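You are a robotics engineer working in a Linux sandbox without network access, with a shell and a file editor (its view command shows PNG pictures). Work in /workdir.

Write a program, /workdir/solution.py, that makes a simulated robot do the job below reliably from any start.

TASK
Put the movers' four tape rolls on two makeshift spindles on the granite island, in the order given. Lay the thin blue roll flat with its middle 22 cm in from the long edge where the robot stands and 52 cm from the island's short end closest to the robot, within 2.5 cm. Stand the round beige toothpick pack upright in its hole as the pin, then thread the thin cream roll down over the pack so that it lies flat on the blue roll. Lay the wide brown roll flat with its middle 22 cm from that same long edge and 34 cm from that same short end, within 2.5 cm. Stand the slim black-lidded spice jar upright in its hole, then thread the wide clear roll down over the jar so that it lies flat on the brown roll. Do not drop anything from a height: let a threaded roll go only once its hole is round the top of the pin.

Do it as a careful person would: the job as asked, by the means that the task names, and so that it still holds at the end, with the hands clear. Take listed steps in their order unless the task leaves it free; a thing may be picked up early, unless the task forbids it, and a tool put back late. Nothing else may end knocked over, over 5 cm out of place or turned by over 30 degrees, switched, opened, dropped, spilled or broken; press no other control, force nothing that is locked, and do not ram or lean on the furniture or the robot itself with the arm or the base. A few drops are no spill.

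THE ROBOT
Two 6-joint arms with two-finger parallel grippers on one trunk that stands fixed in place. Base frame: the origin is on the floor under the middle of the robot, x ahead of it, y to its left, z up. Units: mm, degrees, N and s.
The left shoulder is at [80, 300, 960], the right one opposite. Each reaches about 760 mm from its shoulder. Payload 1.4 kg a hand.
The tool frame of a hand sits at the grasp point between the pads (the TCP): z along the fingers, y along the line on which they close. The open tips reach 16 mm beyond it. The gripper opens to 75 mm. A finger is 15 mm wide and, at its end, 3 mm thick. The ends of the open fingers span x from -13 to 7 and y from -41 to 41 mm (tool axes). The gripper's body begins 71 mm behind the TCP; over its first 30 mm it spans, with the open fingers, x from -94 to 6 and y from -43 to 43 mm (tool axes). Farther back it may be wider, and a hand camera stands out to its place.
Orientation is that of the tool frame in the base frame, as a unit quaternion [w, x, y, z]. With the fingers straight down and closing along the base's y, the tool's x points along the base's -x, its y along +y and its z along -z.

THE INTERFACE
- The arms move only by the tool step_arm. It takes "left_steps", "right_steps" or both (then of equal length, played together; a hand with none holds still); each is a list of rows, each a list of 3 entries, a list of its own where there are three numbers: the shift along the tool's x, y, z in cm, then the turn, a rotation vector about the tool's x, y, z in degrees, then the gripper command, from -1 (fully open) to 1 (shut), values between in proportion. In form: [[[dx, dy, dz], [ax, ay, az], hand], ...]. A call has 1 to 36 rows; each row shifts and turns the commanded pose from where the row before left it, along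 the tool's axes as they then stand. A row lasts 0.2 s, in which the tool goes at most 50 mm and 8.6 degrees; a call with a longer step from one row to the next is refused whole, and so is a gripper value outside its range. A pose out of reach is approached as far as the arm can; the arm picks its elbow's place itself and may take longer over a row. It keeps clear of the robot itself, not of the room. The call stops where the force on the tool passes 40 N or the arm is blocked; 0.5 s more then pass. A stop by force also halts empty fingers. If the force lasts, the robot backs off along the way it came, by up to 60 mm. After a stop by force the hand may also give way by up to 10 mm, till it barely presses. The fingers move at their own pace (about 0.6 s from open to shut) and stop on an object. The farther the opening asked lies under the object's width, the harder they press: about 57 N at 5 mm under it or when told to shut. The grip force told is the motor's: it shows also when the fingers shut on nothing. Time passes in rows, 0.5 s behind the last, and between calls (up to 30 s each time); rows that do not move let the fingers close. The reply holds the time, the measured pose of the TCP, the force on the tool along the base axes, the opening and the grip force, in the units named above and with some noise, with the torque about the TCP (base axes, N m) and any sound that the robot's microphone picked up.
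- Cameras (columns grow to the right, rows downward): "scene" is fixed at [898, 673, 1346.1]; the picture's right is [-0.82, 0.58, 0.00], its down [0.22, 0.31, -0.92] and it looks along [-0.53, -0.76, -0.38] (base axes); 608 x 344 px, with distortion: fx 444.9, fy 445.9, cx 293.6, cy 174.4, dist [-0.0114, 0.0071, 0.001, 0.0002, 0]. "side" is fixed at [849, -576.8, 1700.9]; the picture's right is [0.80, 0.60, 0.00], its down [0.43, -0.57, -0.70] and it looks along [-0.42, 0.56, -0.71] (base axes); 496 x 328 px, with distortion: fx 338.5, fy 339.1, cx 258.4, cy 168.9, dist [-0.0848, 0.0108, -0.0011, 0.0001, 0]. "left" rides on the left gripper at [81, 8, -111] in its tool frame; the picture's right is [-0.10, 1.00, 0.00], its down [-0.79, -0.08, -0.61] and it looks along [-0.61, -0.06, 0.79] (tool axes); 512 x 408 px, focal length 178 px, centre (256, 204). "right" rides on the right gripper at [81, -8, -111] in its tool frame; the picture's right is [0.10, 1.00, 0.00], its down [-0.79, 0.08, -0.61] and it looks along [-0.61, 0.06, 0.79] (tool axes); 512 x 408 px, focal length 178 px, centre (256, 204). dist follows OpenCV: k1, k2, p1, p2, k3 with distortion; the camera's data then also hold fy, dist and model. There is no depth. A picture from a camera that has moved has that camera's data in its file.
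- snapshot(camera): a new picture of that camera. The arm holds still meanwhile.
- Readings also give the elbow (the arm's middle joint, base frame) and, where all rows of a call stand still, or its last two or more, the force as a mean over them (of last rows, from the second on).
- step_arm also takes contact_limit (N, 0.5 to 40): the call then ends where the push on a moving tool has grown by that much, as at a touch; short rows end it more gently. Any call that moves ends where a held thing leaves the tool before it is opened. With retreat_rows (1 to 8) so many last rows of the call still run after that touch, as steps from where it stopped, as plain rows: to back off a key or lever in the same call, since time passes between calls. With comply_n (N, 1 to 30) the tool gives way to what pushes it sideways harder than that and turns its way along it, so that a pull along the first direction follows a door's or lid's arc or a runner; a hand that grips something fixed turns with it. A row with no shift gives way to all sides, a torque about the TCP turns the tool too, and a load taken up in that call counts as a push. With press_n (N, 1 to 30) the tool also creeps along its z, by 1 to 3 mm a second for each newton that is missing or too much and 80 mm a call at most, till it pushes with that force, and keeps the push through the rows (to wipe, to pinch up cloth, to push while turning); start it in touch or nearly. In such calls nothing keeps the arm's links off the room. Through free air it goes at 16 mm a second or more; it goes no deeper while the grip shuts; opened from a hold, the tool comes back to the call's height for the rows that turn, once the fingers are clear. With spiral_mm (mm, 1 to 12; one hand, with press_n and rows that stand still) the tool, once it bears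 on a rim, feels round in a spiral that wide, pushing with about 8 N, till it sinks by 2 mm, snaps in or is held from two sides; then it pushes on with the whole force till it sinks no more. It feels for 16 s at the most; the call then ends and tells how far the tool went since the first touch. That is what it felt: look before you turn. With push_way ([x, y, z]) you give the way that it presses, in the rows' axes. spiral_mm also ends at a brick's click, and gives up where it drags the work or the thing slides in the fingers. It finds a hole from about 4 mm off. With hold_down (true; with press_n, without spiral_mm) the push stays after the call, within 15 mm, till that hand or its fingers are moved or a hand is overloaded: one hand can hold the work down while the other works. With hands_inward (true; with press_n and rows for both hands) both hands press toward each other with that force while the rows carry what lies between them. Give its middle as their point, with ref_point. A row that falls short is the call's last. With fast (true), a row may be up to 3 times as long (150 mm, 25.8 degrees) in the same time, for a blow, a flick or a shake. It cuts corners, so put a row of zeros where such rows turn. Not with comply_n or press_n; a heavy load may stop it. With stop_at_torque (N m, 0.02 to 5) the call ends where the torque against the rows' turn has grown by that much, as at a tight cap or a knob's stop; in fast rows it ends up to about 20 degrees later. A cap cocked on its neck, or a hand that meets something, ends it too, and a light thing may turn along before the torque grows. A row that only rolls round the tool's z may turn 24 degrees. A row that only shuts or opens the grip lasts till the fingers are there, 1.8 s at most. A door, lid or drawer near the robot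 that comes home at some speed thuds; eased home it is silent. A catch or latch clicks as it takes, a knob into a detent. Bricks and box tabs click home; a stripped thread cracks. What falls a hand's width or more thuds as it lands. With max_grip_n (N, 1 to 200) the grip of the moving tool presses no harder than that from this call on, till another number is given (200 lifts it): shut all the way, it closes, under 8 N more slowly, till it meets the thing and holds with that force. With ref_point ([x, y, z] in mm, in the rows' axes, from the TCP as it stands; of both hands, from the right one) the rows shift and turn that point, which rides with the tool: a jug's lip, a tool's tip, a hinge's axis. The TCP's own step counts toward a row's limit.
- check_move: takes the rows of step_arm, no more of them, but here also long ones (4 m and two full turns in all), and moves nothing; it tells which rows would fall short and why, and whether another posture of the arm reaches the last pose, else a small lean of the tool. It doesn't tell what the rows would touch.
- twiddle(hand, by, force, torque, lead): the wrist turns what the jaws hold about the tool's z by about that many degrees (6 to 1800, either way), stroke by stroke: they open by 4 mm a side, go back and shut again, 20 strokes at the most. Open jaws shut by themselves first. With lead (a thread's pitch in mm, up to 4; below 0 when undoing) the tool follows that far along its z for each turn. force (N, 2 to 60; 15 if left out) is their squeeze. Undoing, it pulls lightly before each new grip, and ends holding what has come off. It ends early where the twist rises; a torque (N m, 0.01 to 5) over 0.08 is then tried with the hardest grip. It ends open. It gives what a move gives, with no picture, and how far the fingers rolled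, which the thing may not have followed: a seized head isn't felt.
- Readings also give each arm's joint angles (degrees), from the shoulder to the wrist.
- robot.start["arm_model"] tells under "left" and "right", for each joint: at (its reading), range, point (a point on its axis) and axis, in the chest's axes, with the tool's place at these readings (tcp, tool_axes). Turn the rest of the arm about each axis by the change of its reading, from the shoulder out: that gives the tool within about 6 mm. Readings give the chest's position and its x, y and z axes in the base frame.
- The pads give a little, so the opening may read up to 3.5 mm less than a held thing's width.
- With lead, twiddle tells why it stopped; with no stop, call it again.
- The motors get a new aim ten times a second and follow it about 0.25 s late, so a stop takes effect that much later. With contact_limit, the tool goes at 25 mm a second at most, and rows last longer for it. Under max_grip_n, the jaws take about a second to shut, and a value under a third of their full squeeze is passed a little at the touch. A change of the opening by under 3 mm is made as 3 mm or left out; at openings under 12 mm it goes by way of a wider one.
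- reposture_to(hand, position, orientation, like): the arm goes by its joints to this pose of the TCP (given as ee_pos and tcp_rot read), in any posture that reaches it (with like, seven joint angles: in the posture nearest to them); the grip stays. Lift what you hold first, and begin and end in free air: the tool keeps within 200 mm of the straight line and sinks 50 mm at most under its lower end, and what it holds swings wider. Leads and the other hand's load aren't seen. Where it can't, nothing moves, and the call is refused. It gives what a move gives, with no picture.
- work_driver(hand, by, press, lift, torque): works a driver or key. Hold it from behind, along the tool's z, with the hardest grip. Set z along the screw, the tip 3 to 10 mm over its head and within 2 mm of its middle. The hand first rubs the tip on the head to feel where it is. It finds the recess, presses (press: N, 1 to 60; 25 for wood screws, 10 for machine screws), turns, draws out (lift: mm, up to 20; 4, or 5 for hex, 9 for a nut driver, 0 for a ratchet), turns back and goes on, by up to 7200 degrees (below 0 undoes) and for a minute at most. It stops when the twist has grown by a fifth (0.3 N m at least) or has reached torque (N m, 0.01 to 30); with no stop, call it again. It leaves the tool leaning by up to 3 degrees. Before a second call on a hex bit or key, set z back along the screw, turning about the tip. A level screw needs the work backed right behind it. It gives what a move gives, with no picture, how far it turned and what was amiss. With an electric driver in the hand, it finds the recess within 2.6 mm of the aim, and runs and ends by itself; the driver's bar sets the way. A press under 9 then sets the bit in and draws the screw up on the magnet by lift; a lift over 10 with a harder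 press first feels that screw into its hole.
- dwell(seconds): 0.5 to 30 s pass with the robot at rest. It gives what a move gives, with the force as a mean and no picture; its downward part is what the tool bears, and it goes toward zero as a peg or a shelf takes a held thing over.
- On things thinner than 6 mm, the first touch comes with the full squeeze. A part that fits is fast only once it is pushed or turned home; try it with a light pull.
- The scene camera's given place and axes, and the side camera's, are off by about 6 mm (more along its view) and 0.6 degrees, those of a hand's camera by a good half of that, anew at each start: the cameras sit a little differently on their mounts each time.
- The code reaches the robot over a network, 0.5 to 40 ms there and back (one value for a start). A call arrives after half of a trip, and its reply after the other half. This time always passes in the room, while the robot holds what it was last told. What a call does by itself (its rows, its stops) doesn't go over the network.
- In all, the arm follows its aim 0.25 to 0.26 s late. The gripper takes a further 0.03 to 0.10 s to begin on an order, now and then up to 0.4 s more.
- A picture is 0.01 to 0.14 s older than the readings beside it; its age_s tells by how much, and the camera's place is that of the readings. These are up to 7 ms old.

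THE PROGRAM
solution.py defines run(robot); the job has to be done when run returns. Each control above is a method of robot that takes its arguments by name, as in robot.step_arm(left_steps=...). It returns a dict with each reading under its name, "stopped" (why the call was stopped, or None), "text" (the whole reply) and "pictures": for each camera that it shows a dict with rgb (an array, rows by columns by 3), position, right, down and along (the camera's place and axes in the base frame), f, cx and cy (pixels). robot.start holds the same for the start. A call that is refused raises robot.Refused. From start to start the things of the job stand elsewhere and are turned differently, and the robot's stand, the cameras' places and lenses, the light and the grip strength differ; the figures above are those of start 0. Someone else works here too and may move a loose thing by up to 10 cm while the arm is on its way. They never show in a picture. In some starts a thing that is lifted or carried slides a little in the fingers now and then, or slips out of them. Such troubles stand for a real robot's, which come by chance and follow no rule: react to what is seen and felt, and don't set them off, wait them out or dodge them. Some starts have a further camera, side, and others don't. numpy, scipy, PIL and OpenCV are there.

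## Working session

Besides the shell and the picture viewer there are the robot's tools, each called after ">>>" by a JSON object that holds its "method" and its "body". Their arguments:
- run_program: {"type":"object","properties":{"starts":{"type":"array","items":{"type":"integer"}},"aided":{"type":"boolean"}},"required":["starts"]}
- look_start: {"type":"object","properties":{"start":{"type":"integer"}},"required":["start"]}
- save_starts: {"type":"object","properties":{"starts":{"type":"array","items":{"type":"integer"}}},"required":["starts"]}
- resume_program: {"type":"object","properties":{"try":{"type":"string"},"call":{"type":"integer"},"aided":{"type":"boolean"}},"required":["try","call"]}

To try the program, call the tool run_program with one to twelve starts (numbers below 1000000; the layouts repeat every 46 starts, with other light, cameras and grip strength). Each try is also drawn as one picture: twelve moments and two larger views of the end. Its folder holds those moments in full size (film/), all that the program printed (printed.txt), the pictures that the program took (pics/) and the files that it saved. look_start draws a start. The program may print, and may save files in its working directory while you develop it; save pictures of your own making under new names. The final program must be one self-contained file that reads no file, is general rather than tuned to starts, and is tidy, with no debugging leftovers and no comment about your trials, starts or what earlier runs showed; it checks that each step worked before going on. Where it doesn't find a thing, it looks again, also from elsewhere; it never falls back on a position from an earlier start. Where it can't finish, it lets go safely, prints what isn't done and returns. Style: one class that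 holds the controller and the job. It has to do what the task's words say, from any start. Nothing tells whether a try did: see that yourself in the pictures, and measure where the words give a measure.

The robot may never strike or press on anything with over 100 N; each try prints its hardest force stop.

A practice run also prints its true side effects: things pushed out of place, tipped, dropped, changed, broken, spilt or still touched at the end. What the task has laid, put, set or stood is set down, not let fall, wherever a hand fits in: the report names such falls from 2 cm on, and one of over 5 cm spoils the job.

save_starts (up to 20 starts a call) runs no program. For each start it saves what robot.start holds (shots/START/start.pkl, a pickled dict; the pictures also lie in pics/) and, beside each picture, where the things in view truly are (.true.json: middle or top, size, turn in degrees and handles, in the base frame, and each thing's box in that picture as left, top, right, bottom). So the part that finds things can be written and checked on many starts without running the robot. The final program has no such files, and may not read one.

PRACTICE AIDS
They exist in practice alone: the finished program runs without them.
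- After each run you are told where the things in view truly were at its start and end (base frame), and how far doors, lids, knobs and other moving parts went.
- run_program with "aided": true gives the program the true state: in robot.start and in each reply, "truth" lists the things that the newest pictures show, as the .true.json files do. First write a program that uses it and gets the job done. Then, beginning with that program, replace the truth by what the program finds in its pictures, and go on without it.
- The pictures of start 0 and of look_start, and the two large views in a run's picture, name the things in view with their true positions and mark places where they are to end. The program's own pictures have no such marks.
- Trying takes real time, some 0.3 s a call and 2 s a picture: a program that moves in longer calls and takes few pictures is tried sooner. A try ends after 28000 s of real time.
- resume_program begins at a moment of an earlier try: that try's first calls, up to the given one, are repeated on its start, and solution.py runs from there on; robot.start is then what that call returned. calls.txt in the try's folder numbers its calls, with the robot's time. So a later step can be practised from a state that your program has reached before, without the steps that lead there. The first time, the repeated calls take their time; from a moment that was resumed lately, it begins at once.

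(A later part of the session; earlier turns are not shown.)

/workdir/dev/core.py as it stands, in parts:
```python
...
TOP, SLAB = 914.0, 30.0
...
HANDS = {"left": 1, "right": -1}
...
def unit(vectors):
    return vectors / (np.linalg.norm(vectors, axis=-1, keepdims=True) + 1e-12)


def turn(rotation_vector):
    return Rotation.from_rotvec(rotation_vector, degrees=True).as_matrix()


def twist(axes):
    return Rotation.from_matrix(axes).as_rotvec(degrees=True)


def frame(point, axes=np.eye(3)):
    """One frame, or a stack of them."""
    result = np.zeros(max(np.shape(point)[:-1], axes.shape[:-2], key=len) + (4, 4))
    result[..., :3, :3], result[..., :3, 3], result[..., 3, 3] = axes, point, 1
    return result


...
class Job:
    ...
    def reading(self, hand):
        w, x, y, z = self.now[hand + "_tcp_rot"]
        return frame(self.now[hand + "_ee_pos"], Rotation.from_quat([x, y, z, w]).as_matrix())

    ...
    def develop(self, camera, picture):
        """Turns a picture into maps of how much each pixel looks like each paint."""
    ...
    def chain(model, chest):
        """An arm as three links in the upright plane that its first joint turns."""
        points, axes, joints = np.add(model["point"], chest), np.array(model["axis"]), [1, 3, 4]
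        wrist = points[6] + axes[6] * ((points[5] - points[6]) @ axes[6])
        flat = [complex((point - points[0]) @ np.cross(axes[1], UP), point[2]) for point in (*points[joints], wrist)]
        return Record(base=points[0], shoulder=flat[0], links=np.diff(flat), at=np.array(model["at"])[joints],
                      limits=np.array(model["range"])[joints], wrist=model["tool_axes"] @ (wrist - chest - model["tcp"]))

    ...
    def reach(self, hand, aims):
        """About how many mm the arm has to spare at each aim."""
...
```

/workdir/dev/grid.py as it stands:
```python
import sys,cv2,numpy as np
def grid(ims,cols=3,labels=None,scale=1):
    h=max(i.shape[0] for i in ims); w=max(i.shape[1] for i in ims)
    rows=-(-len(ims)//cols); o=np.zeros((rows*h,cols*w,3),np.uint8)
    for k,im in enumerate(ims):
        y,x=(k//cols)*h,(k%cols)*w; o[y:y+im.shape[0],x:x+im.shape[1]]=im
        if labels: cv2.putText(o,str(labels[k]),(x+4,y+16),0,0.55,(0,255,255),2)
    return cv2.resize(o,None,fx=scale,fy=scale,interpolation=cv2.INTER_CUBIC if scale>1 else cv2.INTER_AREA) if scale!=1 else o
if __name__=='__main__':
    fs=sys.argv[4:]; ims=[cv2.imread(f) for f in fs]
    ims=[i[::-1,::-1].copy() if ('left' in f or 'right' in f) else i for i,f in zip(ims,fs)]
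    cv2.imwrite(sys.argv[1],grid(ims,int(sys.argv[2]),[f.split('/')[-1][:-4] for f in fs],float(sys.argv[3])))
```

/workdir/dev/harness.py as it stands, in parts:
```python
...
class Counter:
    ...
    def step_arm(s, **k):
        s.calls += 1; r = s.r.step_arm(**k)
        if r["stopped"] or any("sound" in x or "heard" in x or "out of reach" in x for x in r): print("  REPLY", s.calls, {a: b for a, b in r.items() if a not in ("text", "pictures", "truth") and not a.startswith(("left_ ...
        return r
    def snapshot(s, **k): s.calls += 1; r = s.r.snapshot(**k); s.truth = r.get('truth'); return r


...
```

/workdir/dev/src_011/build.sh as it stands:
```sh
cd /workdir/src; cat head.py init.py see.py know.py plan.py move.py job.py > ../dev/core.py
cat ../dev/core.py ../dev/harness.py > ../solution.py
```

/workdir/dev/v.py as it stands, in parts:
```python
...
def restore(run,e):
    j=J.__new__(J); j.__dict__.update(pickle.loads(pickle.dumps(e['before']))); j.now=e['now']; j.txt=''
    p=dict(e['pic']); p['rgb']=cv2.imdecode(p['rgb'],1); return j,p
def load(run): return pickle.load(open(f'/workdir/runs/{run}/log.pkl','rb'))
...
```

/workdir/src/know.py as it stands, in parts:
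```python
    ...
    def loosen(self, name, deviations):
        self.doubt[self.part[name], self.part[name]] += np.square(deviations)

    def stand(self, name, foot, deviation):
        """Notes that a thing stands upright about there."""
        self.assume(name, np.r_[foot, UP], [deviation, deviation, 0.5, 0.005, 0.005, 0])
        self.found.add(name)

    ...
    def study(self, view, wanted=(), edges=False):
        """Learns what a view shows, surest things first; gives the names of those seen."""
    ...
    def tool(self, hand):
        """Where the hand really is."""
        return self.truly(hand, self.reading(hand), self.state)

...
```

View /workdir/runs/018_start7/film.png

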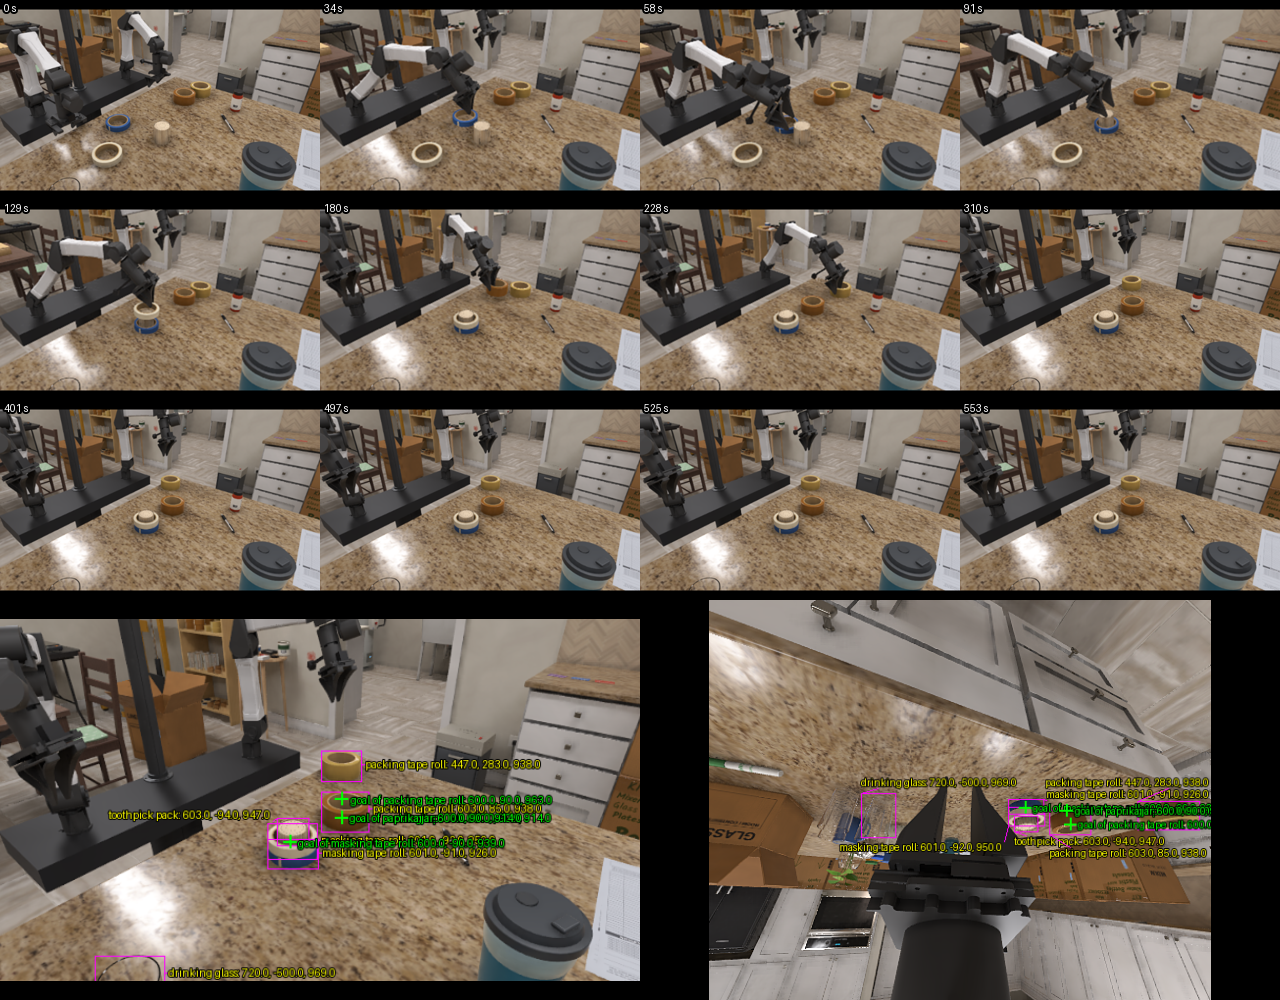

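```bash
cd /workdir; awk '($1>=366 && $1<=386) || ($1>=414 && $1<=448) || ($1>=466 && $1<=493)' runs/018_start7/moves.txt | sed 's/left aim//; s/  */ /g' | cut -c1-130
```

```text
366 369.7 [808.1 266. 987.2] at [802.9 266.6 997. ] [2.1, 63.9, 0.0, 42.4, -10.6, 88.2, 1.3] [-1.2, 0.0, 1.6] 75.0
367 370.4 [808.1 266. 987.2] at [802.9 266.5 996.9] [2.1, 63.9, 0.0, 42.4, -10.6, 88.2, 1.3] [-2.1, 0.0, 2.4] 75.0
369 371.7 [820. 265.6 990. ] at [814.8 266.2 963.7] [2.2, 77.2, 0.0, 19.1, 4.4, 88.5, 1.3] [8.4, -0.1, -2.5] 75.0
370 373.0 [ 821.3 265.6 1008.8] at [ 817. 266.8 1029.3] [2.1, 74.9, 0.0, 15.5, 2.7, 88.5, 1.3] [-4.2, 0.5, 2.9] 75.0
371 373.8 [ 821.3 265.6 1008.8] at [ 816.6 266.3 1015.5] [2.2, 75.2, 0.0, 16.5, 3.4, 88.5, 1.3] [-5.8, -0.8, 1.2] 75.0
372 374.5 [ 821.3 265.6 1008.8] at [ 816.7 266.2 1020.7] [2.2, 75.2, 0.0, 15.8, 3.5, 88.5, 1.3] [-3.9, 0.3, 1.3] 75.0
373 375.2 [ 821.3 265.6 1008.8] at [ 816.7 266.2 1020.8] [2.2, 75.2, 0.0, 15.8, 3.5, 88.5, 1.3] [-2.9, 0.1, 2.1] 75.0
375 376.5 [819.9 265.9 998.5] at [814.2 266.6 964.6] [2.2, 78.3, 0.0, 16.4, 6.4, 88.9, 1.3] [4.3, -0.4, -4.1] 75.0
376 377.6 [ 822.3 266.1 1017.8] at [ 817.7 266.7 1022.8] [2.2, 76.2, 0.0, 14.1, 3.4, 88.9, 1.3] [0.5, 0.1, -1.1] 75.0
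377 378.7 [821.6 266.4 998.1] at [816.9 266.7 977. ] [2.1, 78.2, 0.0, 15.8, 4.8, 88.6, 1.3] [3.9, -0.1, 3.1] 75.0
378 379.8 [ 820.1 266.8 1002.7] at [ 815.2 265.6 1000. ] [2.2, 74.6, 0.0, 19.4, 3.1, 88.7, 1.3] [-5.2, 1.0, -0.7] 75.0
379 380.7 [ 820.2 268.4 1001. ] at [ 816.2 267.6 1018.7] [2.1, 74.3, 0.0, 17.7, 2.8, 88.6, 1.3] [-5.7, 1.3, 1.2] 75.0
380 381.7 [818.4 267.9 996. ] at [813.7 267.2 974.7] [2.1, 77.0, 0.0, 17.4, 6.0, 88.7, 1.3] [5.7, -1.4, -2.6] 75.0
381 382.6 [823. 267.7 997.3] at [818.4 266.8 998.3] [2.1, 75.9, 0.0, 18.2, 1.8, 88.7, 1.2] [4.2, -0.4, -0.1] 75.0
382 383.5 [824. 267.9 997. ] at [818.4 266.7 998.2] [2.1, 75.9, 0.0, 18.2, 1.8, 88.7, 1.2] [2.3, 0.1, 1.7] 75.0
383 384.4 [823.9 268.2 996.5] at [818.6 266.6 998.8] [2.2, 75.7, 0.0, 18.7, 1.3, 88.7, 1.2] [4.0, 0.3, 1.5] 75.0
384 385.1 [823.9 268.2 996.5] at [818.6 266.6 998.8] [2.2, 75.7, 0.0, 18.7, 1.3, 88.7, 1.2] [3.3, 0.1, 0.8] 75.0
386 387.0 [823.9 268.2 996.5] at [ 817.9 266.8 1053.3] [2.1, 74.1, 0.0, 15.1, 0.4, 88.4, 1.2] [-3.3, 0.3, 4.2] 0.0
414 421.8 [810. 267.5 979. ] at [804.6 267.4 998.6] [2.0, 64.2, 0.0, 42.3, -11.7, 88.2, 1.3] [-8.7, 0.3, 2.3] 74.8
415 422.8 [807.7 267.6 975.2] at [804.4 267.7 998.1] [2.0, 64.2, 0.0, 42.2, -11.4, 88.2, 1.3] [-6.4, -0.4, 1.3] 74.8
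416 423.5 [807.7 267.6 975.2] at [804.4 267.7 998.1] [2.0, 64.2, 0.0, 42.2, -11.4, 88.2, 1.3] [-6.0, 0.1, 1.2] 74.8
418 424.7 [820. 266.9 977.3] at [814.3 267.1 959.5] [2.0, 77.2, 0.0, 19.7, 4.3, 88.2, 1.3] [7.6, 0.4, -0.7] 74.8
419 425.9 [823.2 266.7 996.2] at [ 819.8 266.8 1004. ] [2.1, 77.0, 0.0, 15.6, 2.2, 88.3, 1.3] [1.1, -0.3, 0.4] 74.8
420 426.8 [820.1 266.8 998.3] at [815.5 266.9 980. ] [2.1, 77.2, 0.0, 16.9, 5.1, 88.3, 1.4] [5.1, -0.3, -2.9] 74.8
421 427.7 [ 821. 266.7 1004.8] at [ 815.7 266.8 1011.6] [2.1, 74.7, 0.0, 17.8, 3.3, 88.3, 1.3] [1.7, 0.2, -0.2] 74.8
422 428.6 [ 822. 266.7 1003.8] at [ 815.9 266.7 1000.6] [2.1, 74.8, 0.0, 19.0, 3.0, 88.3, 1.3] [-3.0, -0.9, 0.1] 74.8
423 429.5 [ 822. 266.9 1004.1] at [ 815.9 266.6 1000.7] [2.1, 74.8, 0.0, 19.0, 3.0, 88.3, 1.3] [-2.6, 0.1, -1.5] 74.8
424 430.4 [ 822. 267.1 1004.5] at [ 815.9 266.6 1000.8] [2.1, 74.8, 0.0, 19.0, 3.0, 88.3, 1.3] [-3.4, -0.3, -1.0] 74.8
425 431.3 [ 821. 267.3 1005.1] at [ 815.8 266.7 1015.6] [2.1, 74.0, 0.0, 18.7, 2.6, 88.3, 1.3] [-7.8, 0.7, 1.1] 74.8
426 432.2 [ 822. 267.4 1004.2] at [ 816.3 267. 1003. ] [2.1, 75.7, 0.0, 16.9, 3.8, 88.3, 1.3] [3.2, -0.3, -0.4] 74.8
427 433.0 [ 822. 267.4 1004.2] at [ 816.2 266.9 1001.5] [2.1, 75.7, 0.0, 17.1, 3.8, 88.3, 1.3] [2.5, -0.2, -1.0] 74.8
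428 433.7 [ 822. 267.4 1004.2] at [ 816.2 266.9 1001.5] [2.1, 75.7, 0.0, 17.1, 3.8, 88.3, 1.3] [3.2, -0.8, 0.1] 74.8
430 434.8 [ 821.6 267.3 1002.5] at [ 816.3 266.6 1015.6] [2.1, 74.5, 0.0, 17.8, 2.8, 88.3, 1.3] [-5.4, 0.6, 1.0] 74.8
431 435.9 [825. 267.2 990.8] at [ 819.5 266.3 1035.9] [2.1, 75.2, 0.0, 15.4, 0.5, 88.3, 1.3] [-2.9, 0.6, 5.1] 74.8
432 436.6 [825. 267.2 990.8] at [ 818. 266.6 1045. ] [2.1, 74.7, 0.0, 14.9, 1.1, 88.4, 1.3] [-4.2, 0.8, 7.3] 74.8
433 437.3 [825. 267.2 990.8] at [ 818.9 266.3 1012.4] [2.1, 76.2, 0.0, 15.9, 2.2, 88.4, 1.3] [-3.8, 0.7, 2.9] 74.8
434 438.0 [825. 267.2 990.8] at [ 819.1 266.4 1006.4] [2.1, 76.7, 0.0, 15.6, 2.4, 88.4, 1.3] [-3.3, 0.8, 2.7] 74.8
435 438.7 [825. 267.2 990.8] at [ 819.1 266.4 1006.4] [2.1, 76.8, 0.0, 15.6, 2.4, 88.4, 1.3] [-3.2, -0.6, 2.2] 74.8
437 439.8 [822.5 267.1 983.6] at [817. 266.7 961.1] [2.2, 79.8, 0.0, 14.9, 5.4, 88.8, 1.3] [1.4, 0.5, -0.9] 74.8
438 440.9 [ 824.1 266.5 1001.1] at [ 818.9 266.8 1024.7] [2.2, 75.6, 0.0, 15.5, 1.8, 88.8, 1.3] [-3.5, -0.3, 2.6] 74.8
439 441.6 [ 824.1 266.5 1001.1] at [ 819.1 266.5 1020.9] [2.2, 75.8, 0.0, 15.6, 1.8, 88.8, 1.3] [-4.1, 0.8, 2.2] 74.8
440 442.3 [ 824.1 266.5 1001.1] at [ 818.7 266.5 1010.3] [2.2, 76.3, 0.0, 15.8, 2.6, 88.8, 1.3] [-2.8, 1.1, 1.8] 74.8
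441 443.0 [ 824.1 266.5 1001.1] at [ 818.8 266.5 1015.5] [2.2, 76.3, 0.0, 15.1, 2.7, 88.8, 1.3] [-2.8, 0.7, 2.3] 74.8
442 443.8 [ 824.1 266.5 1001.1] at [ 818.8 266.5 1015.5] [2.2, 76.3, 0.0, 15.1, 2.7, 88.8, 1.3] [-1.9, -0.2, 1.0] 74.8
444 445.0 [822.1 266.7 988.2] at [815.6 266.4 955.4] [2.1, 78.0, 0.0, 19.1, 3.9, 88.4, 1.3] [8.6, -0.3, -2.8] 74.8
445 446.1 [ 823.9 267.1 1007.3] at [ 819.3 266.3 1036.6] [2.1, 75.8, 0.0, 14.1, 1.2, 88.4, 1.3] [-0.6, 0.6, 2.6] 74.8
446 446.8 [ 823.9 267.1 1007.3] at [ 819.2 266.2 1031.9] [2.1, 75.8, 0.0, 14.6, 1.4, 88.4, 1.3] [0.3, 0.0, 2.2] 74.8
447 447.6 [ 823.9 267.1 1007.3] at [ 819.2 266.2 1031.7] [2.1, 75.8, 0.0, 14.6, 1.4, 88.4, 1.3] [-0.2, 0.1, 1.8] 74.8
466 468.0 [807.1 271.3 994.3] at [ 801.6 268.5 1001.3] [2.1, 63.1, 0.0, 43.5, -11.2, 88.6, 1.3] [-18.1, 0.5, -0.9] 74.8
467 469.0 [807.6 271.7 991.6] at [ 802.2 269. 1000. ] [2.0, 63.3, 0.0, 43.2, -11.2, 88.6, 1.3] [-5.2, 0.0, 0.3] 74.8
468 469.9 [809.2 271.6 987.8] at [803.1 269. 997.4] [2.0, 63.8, 0.0, 42.7, -11.0, 88.6, 1.3] [-9.4, -0.1, -0.1] 74.8
469 470.8 [809.1 271.5 985.2] at [803.6 268.8 997.7] [2.0, 64.0, 0.0, 42.5, -11.1, 88.6, 1.3] [-7.1, 0.6, 1.7] 74.8
470 471.7 [809.8 271.6 982.1] at [804.4 268.8 998.3] [2.0, 64.1, 0.0, 42.4, -11.4, 88.6, 1.3] [-7.0, 0.3, 1.4] 74.8
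471 472.6 [810.5 271.6 978.4] at [805.3 269.1 999. ] [2.0, 64.4, 0.0, 42.1, -11.8, 88.6, 1.3] [-8.4, 0.3, 2.3] 74.8
472 473.3 [810.5 271.6 978.4] at [805.3 269.1 999. ] [2.0, 64.4, 0.0, 42.1, -11.8, 88.6, 1.3] [-8.0, 0.2, 2.1] 74.8
474 474.6 [821.7 271.4 979.7] at [815.1 269.3 960.5] [2.0, 78.1, 0.0, 17.9, 5.0, 88.5, 1.1] [1.1, -0.7, -0.6] 74.8
475 475.7 [824. 271.1 999. ] at [818.9 268.6 977.6] [2.0, 76.9, 0.0, 19.3, 1.5, 88.6, 1.0] [8.8, -0.6, -3.5] 74.8
476 476.9 [ 821.5 271.5 1013.2] at [817.2 269.1 997.7] [2.0, 75.8, 0.0, 17.9, 2.9, 88.6, 1.0] [6.1, -1.0, -2.7] 74.8
477 477.8 [ 820.2 271.6 1016.7] at [ 815.7 268.8 1006.4] [2.0, 74.8, 0.0, 18.1, 3.5, 88.6, 1.0] [-1.1, 0.2, -0.7] 74.8
478 478.7 [ 820.1 271.9 1015.7] at [ 816. 269.4 1007.4] [2.0, 74.5, 0.0, 18.8, 2.9, 88.6, 1.0] [-5.0, 0.5, -0.5] 74.8
479 479.6 [ 821.1 271.6 1014.3] at [ 816.4 269.3 1010.4] [2.0, 74.8, 0.0, 17.8, 3.1, 88.6, 1.0] [4.0, -0.2, -0.8] 74.8
480 480.5 [ 821.9 271.4 1011.9] at [ 816.5 269.2 1007.4] [2.0, 74.4, 0.0, 19.2, 2.2, 88.6, 1.0] [-4.1, -0.4, -0.5] 74.8
481 481.4 [ 821.9 271.3 1010.5] at [ 816.7 269.3 1007.5] [1.9, 74.5, 0.0, 19.1, 2.1, 88.6, 1.0] [2.5, -1.1, 1.0] 74.8
482 482.3 [ 822.8 271.1 1008.2] at [ 817. 268.9 1019.9] [2.0, 74.0, 0.0, 18.5, 1.7, 88.6, 1.0] [-7.1, -0.1, 1.1] 74.8
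483 483.1 [ 822.8 271.1 1008.2] at [ 817.1 269. 1020.4] [2.0, 74.0, 0.0, 18.5, 1.7, 88.6, 1.0] [-6.7, 0.9, 1.1] 74.8
485 484.1 [819.8 271.2 999.3] at [ 815.2 268.5 1017.4] [2.1, 74.3, 0.0, 17.3, 3.9, 88.9, 1.0] [-6.1, 0.8, 1.5] 74.8
486 485.2 [822.9 271.4 987. ] at [817.5 269. 998.4] [2.0, 76.0, 0.0, 17.3, 3.1, 88.8, 1.0] [-5.0, -0.3, 2.0] 74.8
487 486.1 [824.2 271.1 981.9] at [818.8 269.4 994.7] [2.0, 78.0, 0.0, 14.4, 4.0, 88.8, 1.0] [-0.2, 0.1, 1.6] 74.8
488 486.9 [824.2 271.1 981.9] at [818.8 269.4 994.7] [2.0, 77.9, 0.0, 14.5, 3.9, 88.8, 1.0] [0.7, -0.4, 2.2] 74.8
490 488.5 [824.2 271.1 981.9] at [ 819. 269. 1025.1] [2.0, 75.4, 0.0, 15.9, 1.5, 88.8, 0.9] [-5.2, 0.0, 5.8] 0.0
491 489.9 [824.2 271.1 981.9] at [818.6 269.2 995. ] [2.0, 77.1, 0.0, 16.1, 3.1, 88.8, 0.9] [-2.8, 0.4, 1.8] 20.0
492 491.2 [ 819.2 271.3 1005.2] at [813. 269.4 970.9] [2.0, 78.2, 0.0, 14.9, 8.0, 88.8, 0.9] [1.5, 0.3, -3.4] 20.0
493 492.7 [ 816.9 271.4 1042.5] at [ 810.5 270.1 1063.4] [1.9, 71.1, 0.0, 16.7, 4.0, 88.7, 0.9] [-6.0, -0.4, 1.9] 20.0
```

```bash
cd /workdir; ls runs/016_start15 runs/017_start15; cat runs/017_start15/printed.txt | cut -c1-200 | head -70; tail -45 runs/017_start15/solution.py
```

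```text
runs/016_start15:
calls.txt
film
film.png
pics
printed.txt
snap.pkl
solution.py

runs/017_start15:
calls.txt
film
film.png
pics
printed.txt
solution.py
sweep.pkl
import pickle, numpy as np
from scipy.spatial.transform import Rotation
def run(robot):
    w,x,y,z=robot.start['left_tcp_rot']; R=Rotation.from_quat([x,y,z,w]).as_matrix()
    out=np.array([.97,-.243,0]); log=[]
    def go(d):
        r=robot.step_arm(left_steps=[[(R.T@np.array(d)/10/4).tolist(),[0,0,0],-1]]*4+[[[0,0,0],[0,0,0],-1]]*4)
        p=robot.snapshot(camera='left')['pictures']['left']
        log.append(({k:v for k,v in r.items() if k not in('pictures','truth')},dict(p)))
    go(-30*out+[0,0,25])
    for d in (8,6,4,3,3,2,2,1,1,1,1,1,2,3,5,10): go(d*out)
    pickle.dump(log,open('sweep.pkl','wb'))
```

```bash
cd /workdir; cp solution.py dev/solution_018.py; cat > solution.py <<'E'
import pickle, numpy as np
from scipy.spatial.transform import Rotation
def run(robot):
    out=np.array([.999,-.04,0]); log=[]; now=[robot.start]
    def go(d,rest=0,tag='',pic=True,g=-1):
        w,x,y,z=now[0]['left_tcp_rot']; R=Rotation.from_quat([x,y,z,w]).as_matrix()
        r=now[0]=robot.step_arm(left_steps=[[(R.T@np.array(d)/10).tolist(),[0,0,0],g]]+[[[0,0,0],[0,0,0],g]]*rest)
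        p=dict(robot.snapshot(camera='left')['pictures']['left']) if pic else None
        log.append((tag,{k:v for k,v in r.items() if k not in('pictures','truth')},p))
    up=np.array([0,0,1.])
    go(-15*out+30*up,3,'back'); go(0*up,3,'rest')
    go(10*out,3,'+10'); go(45*out,0,'+45')
    for i in range(4): go(0*up,2,'rest')
    for i in range(5): go(20*out,0,'+20')
    for i in range(4): go(0*up,2,'rest')
    for i in range(3): go(20*out-8*up,0,'+20 down8'); go(0*up,2,'rest')
    for i in range(3): go(2.5*out,2,'+2.5')
    for i in range(3): go(0*up,2,'rest')
    pickle.dump(log,open('sweep.pkl','wb'))
E
cat dev/sweep.py
```

```text
from v import *
run,ref,idx,name,hand=sys.argv[1:6]
L=load(ref); j,_=restore('',L[int(idx)]); foot=[t['centre'] for t in L[int(idx)]['truth'] if name in t['name']][0]
j.stand(name,np.r_[foot[:2],TOP],.1)
for now,p in pickle.load(open(f'/workdir/runs/{run}/sweep.pkl','rb')):
    j.now=now; j.loosen(hand,[12,5,8,1,1,1]); j.txt=''; v=j.develop(hand,p); j.study(v,[name])
    r=lambda T:np.hypot(T[0,3]-60,T[1,3]-300*HANDS[hand]); T=j.tool(hand)
    print(now[hand+'_joint angles'],'read r %.1f z %.0f true r %.1f z %.0f tilt %.1f/%.1f'%(r(j.reading(hand)),j.reading(hand)[2,3],r(T),T[2,3],np.degrees(np.arccos(-j.reading(hand)[2,2])),np.degrees(np.arccos(-T[2,2]))),j.txt.split()[0],[v[-40:] for k,v in now.items() if 'reach' in k])
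```

>>> {"method": "resume_program", "body": {"try": "018_start7", "call": 291, "aided": true}}

```text
start 7: the program ran to its end; ended at 314 s after 58 calls; force stops 0; side effects: none; picture: runs/019_start7/film.png
truly, at the start (base frame, mm): masking tape roll middle [502.0, -157.0, 926.0], turned 6.0 degrees; near corner of the island top [540.0, 0.0, 914.0], turned -90.0 degrees; toothpick pack middle [700.0, -116.0, 947.0], turned -90.0 degrees; masking tape roll middle [614.0, -304.0, 926.0], turned -146.0 degrees; packing tape roll middle [598.0, 192.0, 938.0], turned -91.0 degrees; paprika jar middle [829.0, 267.0, 964.0], turned -116.0 degrees; packing tape roll middle [620.0, 314.0, 938.0], turned -90.0 degrees; cutlery top drawer middle [599.0, 90.0, 769.0], slid to 0.0 (shut 0.0, open 430.0); toddler drawer middle [597.0, -610.0, 768.0], slid to 0.0 (shut 0.0, open 430.0)
truly, at the end (base frame, mm): masking tape roll middle [601.0, -91.0, 926.0], turned 11.0 degrees; near corner of the island top [540.0, 0.0, 914.0], turned -90.0 degrees; toothpick pack middle [603.0, -94.0, 947.0], turned -96.0 degrees; masking tape roll middle [601.0, -92.0, 950.0], turned -122.0 degrees; packing tape roll middle [603.0, 85.0, 938.0], turned -106.0 degrees; paprika jar middle [829.0, 267.0, 964.0], turned -116.0 degrees; packing tape roll middle [466.0, 285.0, 938.0], turned -100.0 degrees; ballpoint pen middle [846.0, 140.0, 921.0], turned -44.0 degrees; cutlery top drawer middle [599.0, 90.0, 769.0], slid to 0.0 (shut 0.0, open 430.0); drinking glass middle [720.0, -500.0, 969.0], turned -90.0 degrees; inventory sheet middle [1212.0, 142.0, 914.0], its own corners [[1304.0, 317.0, 914.0], [1094.0, 301.0, 914.0], [1120.0, -33.0,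 915.0], [1330.0, -17.0, 914.0]], 100% lying open; inventory sheet middle [1220.0, 145.0, 915.0], its own corners [[1305.0, 323.0, 915.0], [1097.0, 300.0, 915.0], [1135.0, -33.0, 915.0], [1343.0, -10.0, 915.0]], 100% lying open
truly, parts that move: cutlery top drawer slides from 0 (shut) to 430 (open) mm: 0 at the start, 0 to 0 on the way, 0 at the end; toddler drawer slides from 0 (shut) to 430 (open) mm: 0 at the start, 0 to 0 on the way, 0 at the end; cutlery second drawer slides from 0 (shut) to 430 (open) mm: 0 at the start, 0 to 0 on the way, 0 at the end; wipes tub lid turns from 0 (shut) to 110 (open) degrees: -0 at the start, -0 to -0 on the way, -0 at the end
```

```bash
cd /workdir/dev; cat > sweep.py <<'E'
from v import *
run,ref,idx,name,hand=sys.argv[1:6]
L=load(ref); j,_=restore('',L[int(idx)]); foot=[t['centre'] for t in L[int(idx)]['truth'] if name in t['name']][0]
name={'paprika':'jar','tooth':'pack'}[name]
j.stand(name,np.r_[foot[:2],TOP],.1)
for tag,now,p in pickle.load(open(f'/workdir/runs/{run}/sweep.pkl','rb')):
    j.now=now; j.loosen(hand,[12,5,8,.3,.3,.3]); j.txt=''; 
    if p: v=j.develop(hand,p); j.study(v,[name])
    r=lambda T:np.hypot(T[0,3]-60,T[1,3]-300*HANDS[hand]); T=j.tool(hand)
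    print(f'{tag:10}',np.array(now[hand+'_joint angles'])[[1,3,4]],'read r %.1f z %.0f true r %.1f z %.0f tilt %.1f/%.1f'%(r(j.reading(hand)),j.reading(hand)[2,3],r(T),T[2,3],np.degrees(np.arccos(-j.reading(hand)[2,2])),np.degrees(np.arccos(-T[2,2]))),now[hand+'_ft_force'],j.txt.split()[0][4:],[v[-24:] for k,v in now.items() if 'reach' in k])
E
OMP_NUM_THREADS=1 python sweep.py 019_start7 018_start7 48 paprika left
```

```text
back       [61.5 44.4 -7.3] read r 734.9 z 996 true r 722.5 z 1009 tilt 81.3/84.3 [-4.5, -0.4, -3.4] 0.42/0.59/0 []
rest       [61.5 44.4 -7.3] read r 734.9 z 996 true r 722.5 z 1009 tilt 81.3/84.4 [-4.3, 0.2, -3.5] 0.42/0.57/0 []
+10        [65.5 32.2 -0.9] read r 744.3 z 1024 true r 729.6 z 1036 tilt 83.1/86.1 [6.3, 0.4, 2.4] 0.43/0.71/0 []
+45        [73.6 19.6  6.1] read r 751.3 z 1000 true r 745.6 z 1043 tilt 80.7/84.4 [7.8, -0.1, -2.1] 0.43/0.68/10 ['39.0 mm and 0.0 degrees)']
rest       [73.6 19.1  5.6] read r 752.1 z 1005 true r 738.2 z 1040 tilt 81.8/85.8 [6.9, 0.0, -0.6] 0.40/0.71/1 []
rest       [73.6 19.6  5.6] read r 752.0 z 1001 true r 727.7 z 1010 tilt 81.3/85.0 [6.7, 0.0, -1.1] 0.42/0.60/5 []
rest       [73.6 19.6  5.5] read r 752.0 z 1001 true r 727.7 z 1010 tilt 81.3/84.8 [6.0, 0.0, -1.2] 0.44/0.59/0 []
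rest       [73.6 19.6  5.5] read r 752.0 z 1001 true r 727.8 z 1010 tilt 81.3/84.6 [7.2, -0.8, -1.5] 0.43/0.59/0 []
+20        [73.7 19.3  5.7] read r 752.1 z 1001 true r 727.7 z 1010 tilt 81.3/84.4 [0.1, 0.1, -2.0] 0.43/0.60/0 ['18.0 mm and 0.0 degrees)']
+20        [73.7 19.3  5.7] read r 752.1 z 1002 true r 728.0 z 1011 tilt 81.3/84.2 [0.5, -0.3, -0.9] 0.43/0.61/0 ['20.0 mm and 0.0 degrees)']
+20        [72.1 17.5  4.9] read r 751.9 z 1041 true r 729.2 z 1031 tilt 85.7/87.9 [-7.7, 0.4, 1.9] 0.43/0.57/5 ['20.0 mm and 0.0 degrees)']
+20        [74.6 17.2  6.8] read r 752.2 z 1002 true r 735.0 z 1011 tilt 81.4/83.7 [2.4, -0.2, -1.8] 0.38/0.57/3 ['20.0 mm and 0.0 degrees)']
+20        [75.7 16.8  6.9] read r 753.0 z 992 true r 734.2 z 1002 tilt 80.7/83.0 [5.2, 0.0, -4.6] 0.35/0.58/0 ['20.0 mm and 0.0 degrees)']
rest       [75.7 16.8  6.9] read r 753.0 z 993 true r 734.1 z 1002 tilt 80.7/83.0 [5.5, 0.3, -3.0] 0.35/0.59/0 []
rest       [75.6 16.8  6.9] read r 753.0 z 993 true r 734.5 z 1002 tilt 80.7/83.1 [4.6, -0.7, -3.2] 0.36/0.57/0 []
rest       [75.6 16.8  6.9] read r 753.0 z 993 true r 734.2 z 1002 tilt 80.7/83.1 [3.7, 0.5, -3.3] 0.36/0.56/0 []
rest       [75.6 16.8  6.8] read r 752.9 z 993 true r 734.0 z 1003 tilt 80.7/83.1 [5.3, -0.4, -1.8] 0.38/0.61/0 []
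+20 down8  [75.5 17.2  6.3] read r 753.6 z 994 true r 733.7 z 1003 tilt 81.1/83.7 [4.4, -0.6, -2.0] 0.36/0.61/0 ['21.0 mm and 0.0 degrees)']
rest       [75.4 17.2  6.3] read r 753.6 z 994 true r 733.6 z 1004 tilt 81.1/83.7 [3.9, -0.2, -2.2] 0.39/0.60/0 []
+20 down8  [74.2 18.6  4.9] read r 753.8 z 1004 true r 734.4 z 1012 tilt 82.3/84.8 [-4.4, 0.6, -1.4] 0.38/0.57/0 ['21.0 mm and 0.0 degrees)']
rest       [74.2 17.9  4.9] read r 754.3 z 1010 true r 736.3 z 1021 tilt 83.0/85.4 [-3.5, 0.0, -1.1] 0.38/0.55/0 []
+20 down8  [74.8 16.6  5.6] read r 754.4 z 1010 true r 736.3 z 1021 tilt 83.0/85.3 [3.1, 0.0, -1.8] 0.39/0.55/0 ['20.0 mm and 0.0 degrees)']
rest       [74.8 16.6  5.6] read r 754.4 z 1010 true r 739.9 z 1023 tilt 83.0/85.3 [1.4, -0.6, -0.7] 0.41/0.56/0 []
+2.5       [74.9 16.3  6.3] read r 753.6 z 1009 true r 736.7 z 1025 tilt 82.5/84.7 [3.3, 0.4, -0.4] 0.44/0.58/0 []
+2.5       [73.9 17.   4.5] read r 754.5 z 1023 true r 715.5 z 1075 tilt 84.5/84.7 [-6.1, 0.4, 2.2] -0.00/0.14/-1! []
+2.5       [74.2 16.8  5. ] read r 754.4 z 1019 true r 716.4 z 1070 tilt 84.0/84.2 [-4.5, 0.0, 0.9] 0.28/0.30/-1! []
rest       [74.2 16.1  5. ] read r 754.6 z 1024 true r 751.4 z 1040 tilt 84.7/86.6 [-2.8, -0.2, 1.4] 0.35/0.69/6 []
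rest       [74.2 16.1  5. ] read r 754.6 z 1024 true r 750.9 z 1040 tilt 84.7/87.0 [-2.8, -0.3, 0.5] 0.36/0.68/0 []
rest       [74.2 16.1  5. ] read r 754.6 z 1024 true r 750.6 z 1040 tilt 84.7/87.1 [-3.4, 0.4, 2.0] 0.35/0.68/0 []
```

```bash
cd /workdir/dev; cat > fk.py <<'E'
import pickle,numpy as np
from core import *
np.set_printoptions(precision=2,suppress=True,linewidth=200)
st=pickle.load(open('../shots/7/start.pkl','rb'))
def fk(hand,q,st=st):
    m=st['arm_model'][hand]; T=np.eye(4)
    for a,p,ax,x in zip(m['at'],m['point'],m['axis'],q):
        T=T@frame(np.array(p,float),turn(unit(np.array(ax,float))*(x-a)))@frame(-np.array(p,float))
    return frame(np.array(st['chest position']))@T@frame(np.array(m['tcp']),np.array(m['tool_axes']).T)
if __name__=='__main__':
    print(st['arm_model']['left'].keys(), st['arm_model']['left']['tcp'], st['arm_model']['left']['tool_axes'],st['chest position'])
    j=Job(Record(start=st)); print(j.arms['left'].chain, abs(j.arms['left'].chain.links))
    for tag,now,p in pickle.load(open('../runs/019_start7/sweep.pkl','rb'))[::3]:
        j.now=now; q=now['left_joint angles']; T=fk('left',q); print(q, T[:3,3]-now['left_ee_pos'], twist(T[:3,:3].T@j.reading('left')[:3,:3]), j.reach('left',j.reading('left')).round(1), (516.3-np.sqrt(264**2+252.3**2+2*264*252.3*np.cos(np.radians(q[3])))).round(1))
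E
OMP_NUM_THREADS=1 python fk.py
```

```text
dict_keys(['at', 'range', 'point', 'axis', 'slides', 'tcp', 'tool_axes']) [301.8, 300.2, -70.5] [[-0.9999, 0.0006, 0.0157], [0.0005, 1.0, -0.0057], [-0.0157, -0.0057, -0.9999]] [0.1, 0.2, 960.1]
namespace(base=array([ 60.1, 300.2, 919.2]), shoulder=(19.999999999999993+960.1j), links=array([ 34.9 +261.7j , 234.7  -92.6j ,  -1.15 -73.98j]), at=array([  7.6 , 117.69,  55.61]), limits=array([[-88., 118.],
       [  2., 175.],
       [-88.,  88.]]), wrist=array([ -44.05,   -0.02, -166.34])) [264.02 252.31  73.99]
[2.1, 61.5, 0.0, 44.4, -7.3, 89.0, 1.1] [ 0.32 -0.22  1.2 ] [-0.01  0.13 -0.04] 18.7 38.3
[2.0, 73.6, 0.0, 19.6, 6.1, 89.0, 1.1] [ 0.13  0.6  -0.89] [-0.06 -0.   -0.04] 0.6 7.5
[2.1, 73.6, 0.0, 19.6, 5.5, 89.0, 1.1] [ 0.23 -0.44 -0.37] [-0.01  0.03 -0.04] 0.8 7.5
[2.1, 73.7, 0.0, 19.3, 5.7, 89.0, 1.1] [ 0.09 -0.34 -0.05] [-0.01  0.03 -0.04] 0.6 7.3
[2.1, 75.7, 0.0, 16.8, 6.9, 89.0, 1.1] [ 0.21 -0.28 -0.59] [-0.16 -0.1  -0.05] 0.5 5.5
[2.1, 75.6, 0.0, 16.8, 6.9, 89.0, 1.1] [ 0.15 -0.27  0.29] [-0.16 -0.   -0.06] 0.4 5.5
[2.1, 75.4, 0.0, 17.2, 6.3, 89.0, 1.1] [ 0.06 -0.19  0.63] [-0.17 -0.01 -0.05] 0.5 5.8
[2.1, 74.8, 0.0, 16.6, 5.6, 89.0, 1.1] [ 0.02 -0.42  0.16] [-0.19  0.02 -0.03] 0.2 5.4
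[2.1, 73.9, 0.0, 17.0, 4.5, 89.1, 1.1] [0.39 0.56 0.24] [ 0.05  0.08 -0.01] 0.4 5.7
[2.1, 74.2, 0.0, 16.1, 5.0, 89.1, 1.1] [0.08 0.16 0.79] [ 0.05  0.02 -0.  ] 0.3 5.1
```

```bash
cd /workdir/dev; OMP_NUM_THREADS=1 python - <<'E'
from fk import *
P={}
for j3 in (13.8,11,8,4):
    j2=74.5+(13.8-j3)*.489-1.5; j4=5+(13.8-j3)*.511+2.3
    q=[2.1,j2,0,j3,j4,89.,1.1]; T=fk('left',q); x,y,z,w=Rotation.from_matrix(T[:3,:3]).as_quat()
    P[j3]=dict(position=(T[:3,3]-[.3,0,0]).round(2).tolist(),orientation=[round(float(v),5) for v in (w,x,y,z)],like=[round(v,2) for v in q]); print(P[j3],np.degrees(np.arccos(-T[2,2])))
open('../solution.py','w').write(f'''import pickle, numpy as np
from scipy.spatial.transform import Rotation
P={P}
def run(robot):
    out=np.array([.999,-.04,0]); log=[]; now=[robot.start]; up=np.array([0,0,1.])
    def rec(tag,r):
        now[0]=r; log.append((tag,{{k:v for k,v in r.items() if k not in('pictures','truth')}},dict(robot.snapshot(camera='left')['pictures']['left'])))
    def go(d,rest=0,tag='',g=-1,n=1):
        w,x,y,z=now[0]['left_tcp_rot']; R=Rotation.from_quat([x,y,z,w]).as_matrix()
        rec(tag,robot.step_arm(left_steps=[[(R.T@np.array(d)/10/n).tolist(),[0,0,0],g]]*n+[[[0,0,0],[0,0,0],g]]*rest))
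    go(-25*out+60*up,3,'back',n=3)
    for j3 in (13.8,8):
        try: rec('repost %s'%j3,robot.reposture_to(hand='left',**P[j3]))
        except robot.Refused as e: print(j3,e); continue
        rec('dwell',robot.dwell(seconds=2)); rec('dwell',robot.dwell(seconds=1))
        go(0*up,2,'rest'); go(0*up,2,'rest')
        for i in range(3): go(-8*up+1.5*out,2,'down8')
        go(0*up,2,'rest')
        for i in range(3): go(8*up-.5*out,2,'up8')
        go(-40*out+15*up,3,'back',n=3)
    pickle.dump(log,open('sweep.pkl','wb'))
''')
E
sed -i 's/\[12,5,8,.3,.3,.3\]/[12,3,16,.3,.5,.3]/' sweep.py
```

```text
{'position': [809.49, 269.03, 1049.81], 'orientation': [0.68088, 0.01231, 0.73185, -0.02544], 'like': [2.1, 73.0, 0, 13.8, 7.3, 89.0, 1.1]} 85.89970577046071
{'position': [809.35, 269.03, 1049.76], 'orientation': [0.68088, 0.01231, 0.73185, -0.02544], 'like': [2.1, 74.37, 0, 11, 8.73, 89.0, 1.1]} 85.89970577046073
{'position': [808.88, 269.05, 1049.6], 'orientation': [0.68088, 0.01231, 0.73185, -0.02544], 'like': [2.1, 75.84, 0, 8, 10.26, 89.0, 1.1]} 85.89970577046073
{'position': [807.72, 269.09, 1049.23], 'orientation': [0.68088, 0.01231, 0.73185, -0.02544], 'like': [2.1, 77.79, 0, 4, 12.31, 89.0, 1.1]} 85.89970577046074
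```

>>> {"method": "resume_program", "body": {"try": "018_start7", "call": 291, "aided": true}}

```text
start 7: the program ran to its end; ended at 320 s after 54 calls; force stops 0; side effects: none; picture: runs/020_start7/film.png
truly, at the start (base frame, mm): masking tape roll middle [502.0, -157.0, 926.0], turned 6.0 degrees; near corner of the island top [540.0, 0.0, 914.0], turned -90.0 degrees; toothpick pack middle [700.0, -116.0, 947.0], turned -90.0 degrees; masking tape roll middle [614.0, -304.0, 926.0], turned -146.0 degrees; packing tape roll middle [598.0, 192.0, 938.0], turned -91.0 degrees; paprika jar middle [829.0, 267.0, 964.0], turned -116.0 degrees; packing tape roll middle [620.0, 314.0, 938.0], turned -90.0 degrees; cutlery top drawer middle [599.0, 90.0, 769.0], slid to 0.0 (shut 0.0, open 430.0); toddler drawer middle [597.0, -610.0, 768.0], slid to 0.0 (shut 0.0, open 430.0)
truly, at the end (base frame, mm): masking tape roll middle [601.0, -91.0, 926.0], turned 11.0 degrees; near corner of the island top [540.0, 0.0, 914.0], turned -90.0 degrees; toothpick pack middle [603.0, -94.0, 947.0], turned -96.0 degrees; masking tape roll middle [601.0, -92.0, 950.0], turned -122.0 degrees; packing tape roll middle [603.0, 85.0, 938.0], turned -106.0 degrees; paprika jar middle [829.0, 267.0, 964.0], turned -116.0 degrees; packing tape roll middle [466.0, 285.0, 938.0], turned -100.0 degrees; ballpoint pen middle [846.0, 140.0, 921.0], turned -44.0 degrees; cutlery top drawer middle [599.0, 90.0, 769.0], slid to 0.0 (shut 0.0, open 430.0); drinking glass middle [720.0, -500.0, 969.0], turned -90.0 degrees
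truly, parts that move: cutlery top drawer slides from 0 (shut) to 430 (open) mm: 0 at the start, 0 to 0 on the way, 0 at the end; toddler drawer slides from 0 (shut) to 430 (open) mm: 0 at the start, 0 to 0 on the way, 0 at the end
```

```bash
cd /workdir/dev; cat ../runs/020_start7/printed.txt; OMP_NUM_THREADS=1 python sweep.py 020_start7 018_start7 48 paprika left
```

```text
back       [57.7 43.6 -3.6] read r 727.2 z 1037 true r 714.3 z 1049 tilt 82.4/85.4 [1.8, -0.8, -1.4] 0.46/0.75/0 []
repost 13.8 [71.7 17.9  5.8] read r 750.3 z 1038 true r 748.3 z 1088 tilt 84.7/87.8 [4.7, -0.7, -1.5] 0.47/0.60/5 []
dwell      [71.7 19.   5.2] read r 750.8 z 1032 true r 730.7 z 1042 tilt 84.1/87.1 [6.6, 0.5, -0.8] 0.46/0.77/5 []
dwell      [71.6 19.   5.2] read r 750.8 z 1032 true r 730.9 z 1042 tilt 84.1/87.0 [5.9, -1.1, -1.3] 0.47/0.77/0 []
rest       [71.6 19.1  5.2] read r 750.7 z 1032 true r 730.9 z 1042 tilt 84.1/86.9 [5.9, -0.5, -0.5] 0.45/0.78/0 []
rest       [71.6 19.1  5.2] read r 750.7 z 1032 true r 730.9 z 1042 tilt 84.1/86.9 [6.7, -0.6, -0.3] 0.46/0.77/0 []
down8      [71.1 20.4  3.1] read r 752.3 z 1036 true r 731.5 z 1046 tilt 85.3/88.1 [2.7, 0.3, -0.7] 0.46/0.76/0 []
down8      [70.2 23.   1. ] read r 752.8 z 1034 true r 732.1 z 1045 tilt 85.7/88.5 [-3.7, -0.2, -0.6] 0.43/0.72/0 []
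down8      [69.3 25.1 -0.7] read r 752.9 z 1034 true r 732.7 z 1046 tilt 86.3/89.1 [-9.7, 0.9, -0.1] 0.41/0.69/0 []
rest       [69.4 25.1 -0.7] read r 752.9 z 1034 true r 732.6 z 1046 tilt 86.2/89.1 [-9.3, 0.4, -1.0] 0.42/0.70/0 []
up8        [72.4 17.6  3. ] read r 754.3 z 1044 true r 735.3 z 1056 tilt 87.0/89.9 [1.9, -0.7, 0.7] 0.44/0.68/0 []
up8        [71.3 18.5  3.5] read r 752.2 z 1047 true r 734.6 z 1059 tilt 86.5/89.5 [-5.8, 0.2, 0.2] 0.40/0.70/0 []
up8        [70.3 16.9  4.2] read r 749.5 z 1071 true r 735.4 z 1044 tilt 88.6/90.2 [-5.1, 0.0, 0.8] 0.44/0.66/9 []
back       [ 50.1  53.9 -10.4] read r 711.7 z 1069 true r 690.0 z 1048 tilt 86.2/87.7 [-13.0, 1.1, -3.5] 0.47/0.72/0 []
repost 8   [69.9 20.5  4.8] read r 748.7 z 1043 true r 747.6 z 1091 tilt 84.8/86.8 [-0.2, -0.4, 0.7] 0.49/0.59/17 []
dwell      [71.1 20.2  4.4] read r 750.6 z 1033 true r 732.3 z 1044 tilt 84.4/86.5 [6.8, -0.5, -1.4] 0.46/0.72/4 []
dwell      [71.  20.2  4.4] read r 750.5 z 1033 true r 731.5 z 1043 tilt 84.4/86.7 [7.0, -1.0, -0.3] 0.47/0.74/0 []
rest       [71.  20.3  4.4] read r 750.5 z 1033 true r 731.4 z 1043 tilt 84.4/86.8 [7.5, -0.3, -0.2] 0.47/0.73/0 []
rest       [71.  20.3  4.4] read r 750.5 z 1033 true r 731.3 z 1043 tilt 84.4/86.9 [6.2, 0.2, -0.5] 0.48/0.73/0 []
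down8      [69.8 23.1  2. ] read r 751.3 z 1034 true r 731.0 z 1045 tilt 85.1/87.7 [-2.8, -1.2, -1.4] 0.46/0.75/0 []
down8      [68.2 26.6 -0.9] read r 751.0 z 1037 true r 731.6 z 1049 tilt 86.1/88.7 [-11.1, 1.2, -2.1] 0.44/0.72/0 []
down8      [68.8 26.8 -1.4] read r 752.3 z 1030 true r 733.6 z 1042 tilt 85.9/88.5 [-7.7, 0.3, -0.1] 0.42/0.73/0 []
rest       [68.8 26.7 -1.4] read r 752.3 z 1030 true r 733.8 z 1042 tilt 85.9/88.5 [-7.0, -0.3, -0.5] 0.41/0.74/0 []
up8        [70.6 22.3  1.3] read r 753.2 z 1034 true r 733.9 z 1045 tilt 85.7/88.4 [6.2, -0.6, 0.9] 0.43/0.70/0 []
up8        [72.2 18.3  3.7] read r 753.1 z 1037 true r 733.9 z 1048 tilt 85.7/88.3 [3.8, 0.9, -1.0] 0.44/0.74/0 []
up8        [70.3 18.   4.6] read r 749.4 z 1060 true r 734.6 z 1072 tilt 87.1/89.5 [-5.4, 0.5, 0.6] 0.46/0.77/0 []
back       [ 48.4  55.5 -12.3] read r 708.7 z 1084 true r 694.7 z 1096 tilt 88.4/90.8 [-14.7, 1.0, -3.2] 0.23/0.19/-1! []
```

```bash
cd /workdir/dev; OMP_NUM_THREADS=1 python - <<'E'
from fk import *
Q=[[2.1,j2,0,13.8,j4,89.,1.1] for j2,j4 in ((72,8.3),(72.7,7.6),(73.4,6.9),(74.1,6.2),(74.8,5.5),(74.1,6.2),(73.4,6.9),(72,8.3))]
TT=[fk('left',q) for q in Q]
print([T[:3,3] for T in TT])
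open('../solution.py','w').write(f'''import pickle, numpy as np
from scipy.spatial.transform import Rotation
TT=np.array({[T.tolist() for T in TT]}); Q={Q}
def run(robot):
    out=np.array([.999,-.04,0]); log=[]; now=[robot.start]; up=np.array([0,0,1.])
    def rec(tag,r):
        now[0]=r; log.append((tag,{{k:v for k,v in r.items() if k not in('pictures','truth')}},dict(robot.snapshot(camera='left')['pictures']['left'])))
    def go(d,rest=0,tag='',g=-1,n=1):
        w,x,y,z=now[0]['left_tcp_rot']; R=Rotation.from_quat([x,y,z,w]).as_matrix()
        rec(tag,robot.step_arm(left_steps=[[(R.T@np.array(d)/10/n).tolist(),[0,0,0],g]]*n+[[[0,0,0],[0,0,0],g]]*rest))
    go(-25*out+60*up,3,'back',n=3)
    for extra in (.3,1.2):
        x,y,z,w=Rotation.from_matrix(TT[0,:3,:3]).as_quat()
        try: rec('repost %s'%extra,robot.reposture_to(hand='left',position=(TT[0,:3,3]+extra*out).tolist(),orientation=[w,x,y,z],like=Q[0]))
        except robot.Refused as e: print(extra,e); continue
        rec('dwell',robot.dwell(seconds=2)); rec('dwell',robot.dwell(seconds=1))
        go(0*up,2,'rest'); go(0*up,2,'rest')
        for a,b in zip(TT,TT[1:]):
            s=np.linalg.inv(a)@b
            rec('z%.0f'%b[2,3],robot.step_arm(left_steps=[[(s[:3,3]/10).tolist(),Rotation.from_matrix(s[:3,:3]).as_rotvec(degrees=True).tolist(),-1]]+[[[0,0,0],[0,0,0],-1]]*3))
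        go(-40*out+5*up,3,'back',n=3)
    pickle.dump(log,open('sweep.pkl','wb'))
''')
E
```

```text
[array([ 807.09,  269.13, 1058.4 ]), array([ 809.  ,  269.06, 1052.39]), array([ 810.83,  268.99, 1046.36]), array([ 812.6 ,  268.92, 1040.3 ]), array([ 814.28,  268.86, 1034.22]), array([ 812.6 ,  268.92, 1040.3 ]), array([ 810.83,  268.99, 1046.36]), array([ 807.09,  269.13, 1058.4 ])]
```

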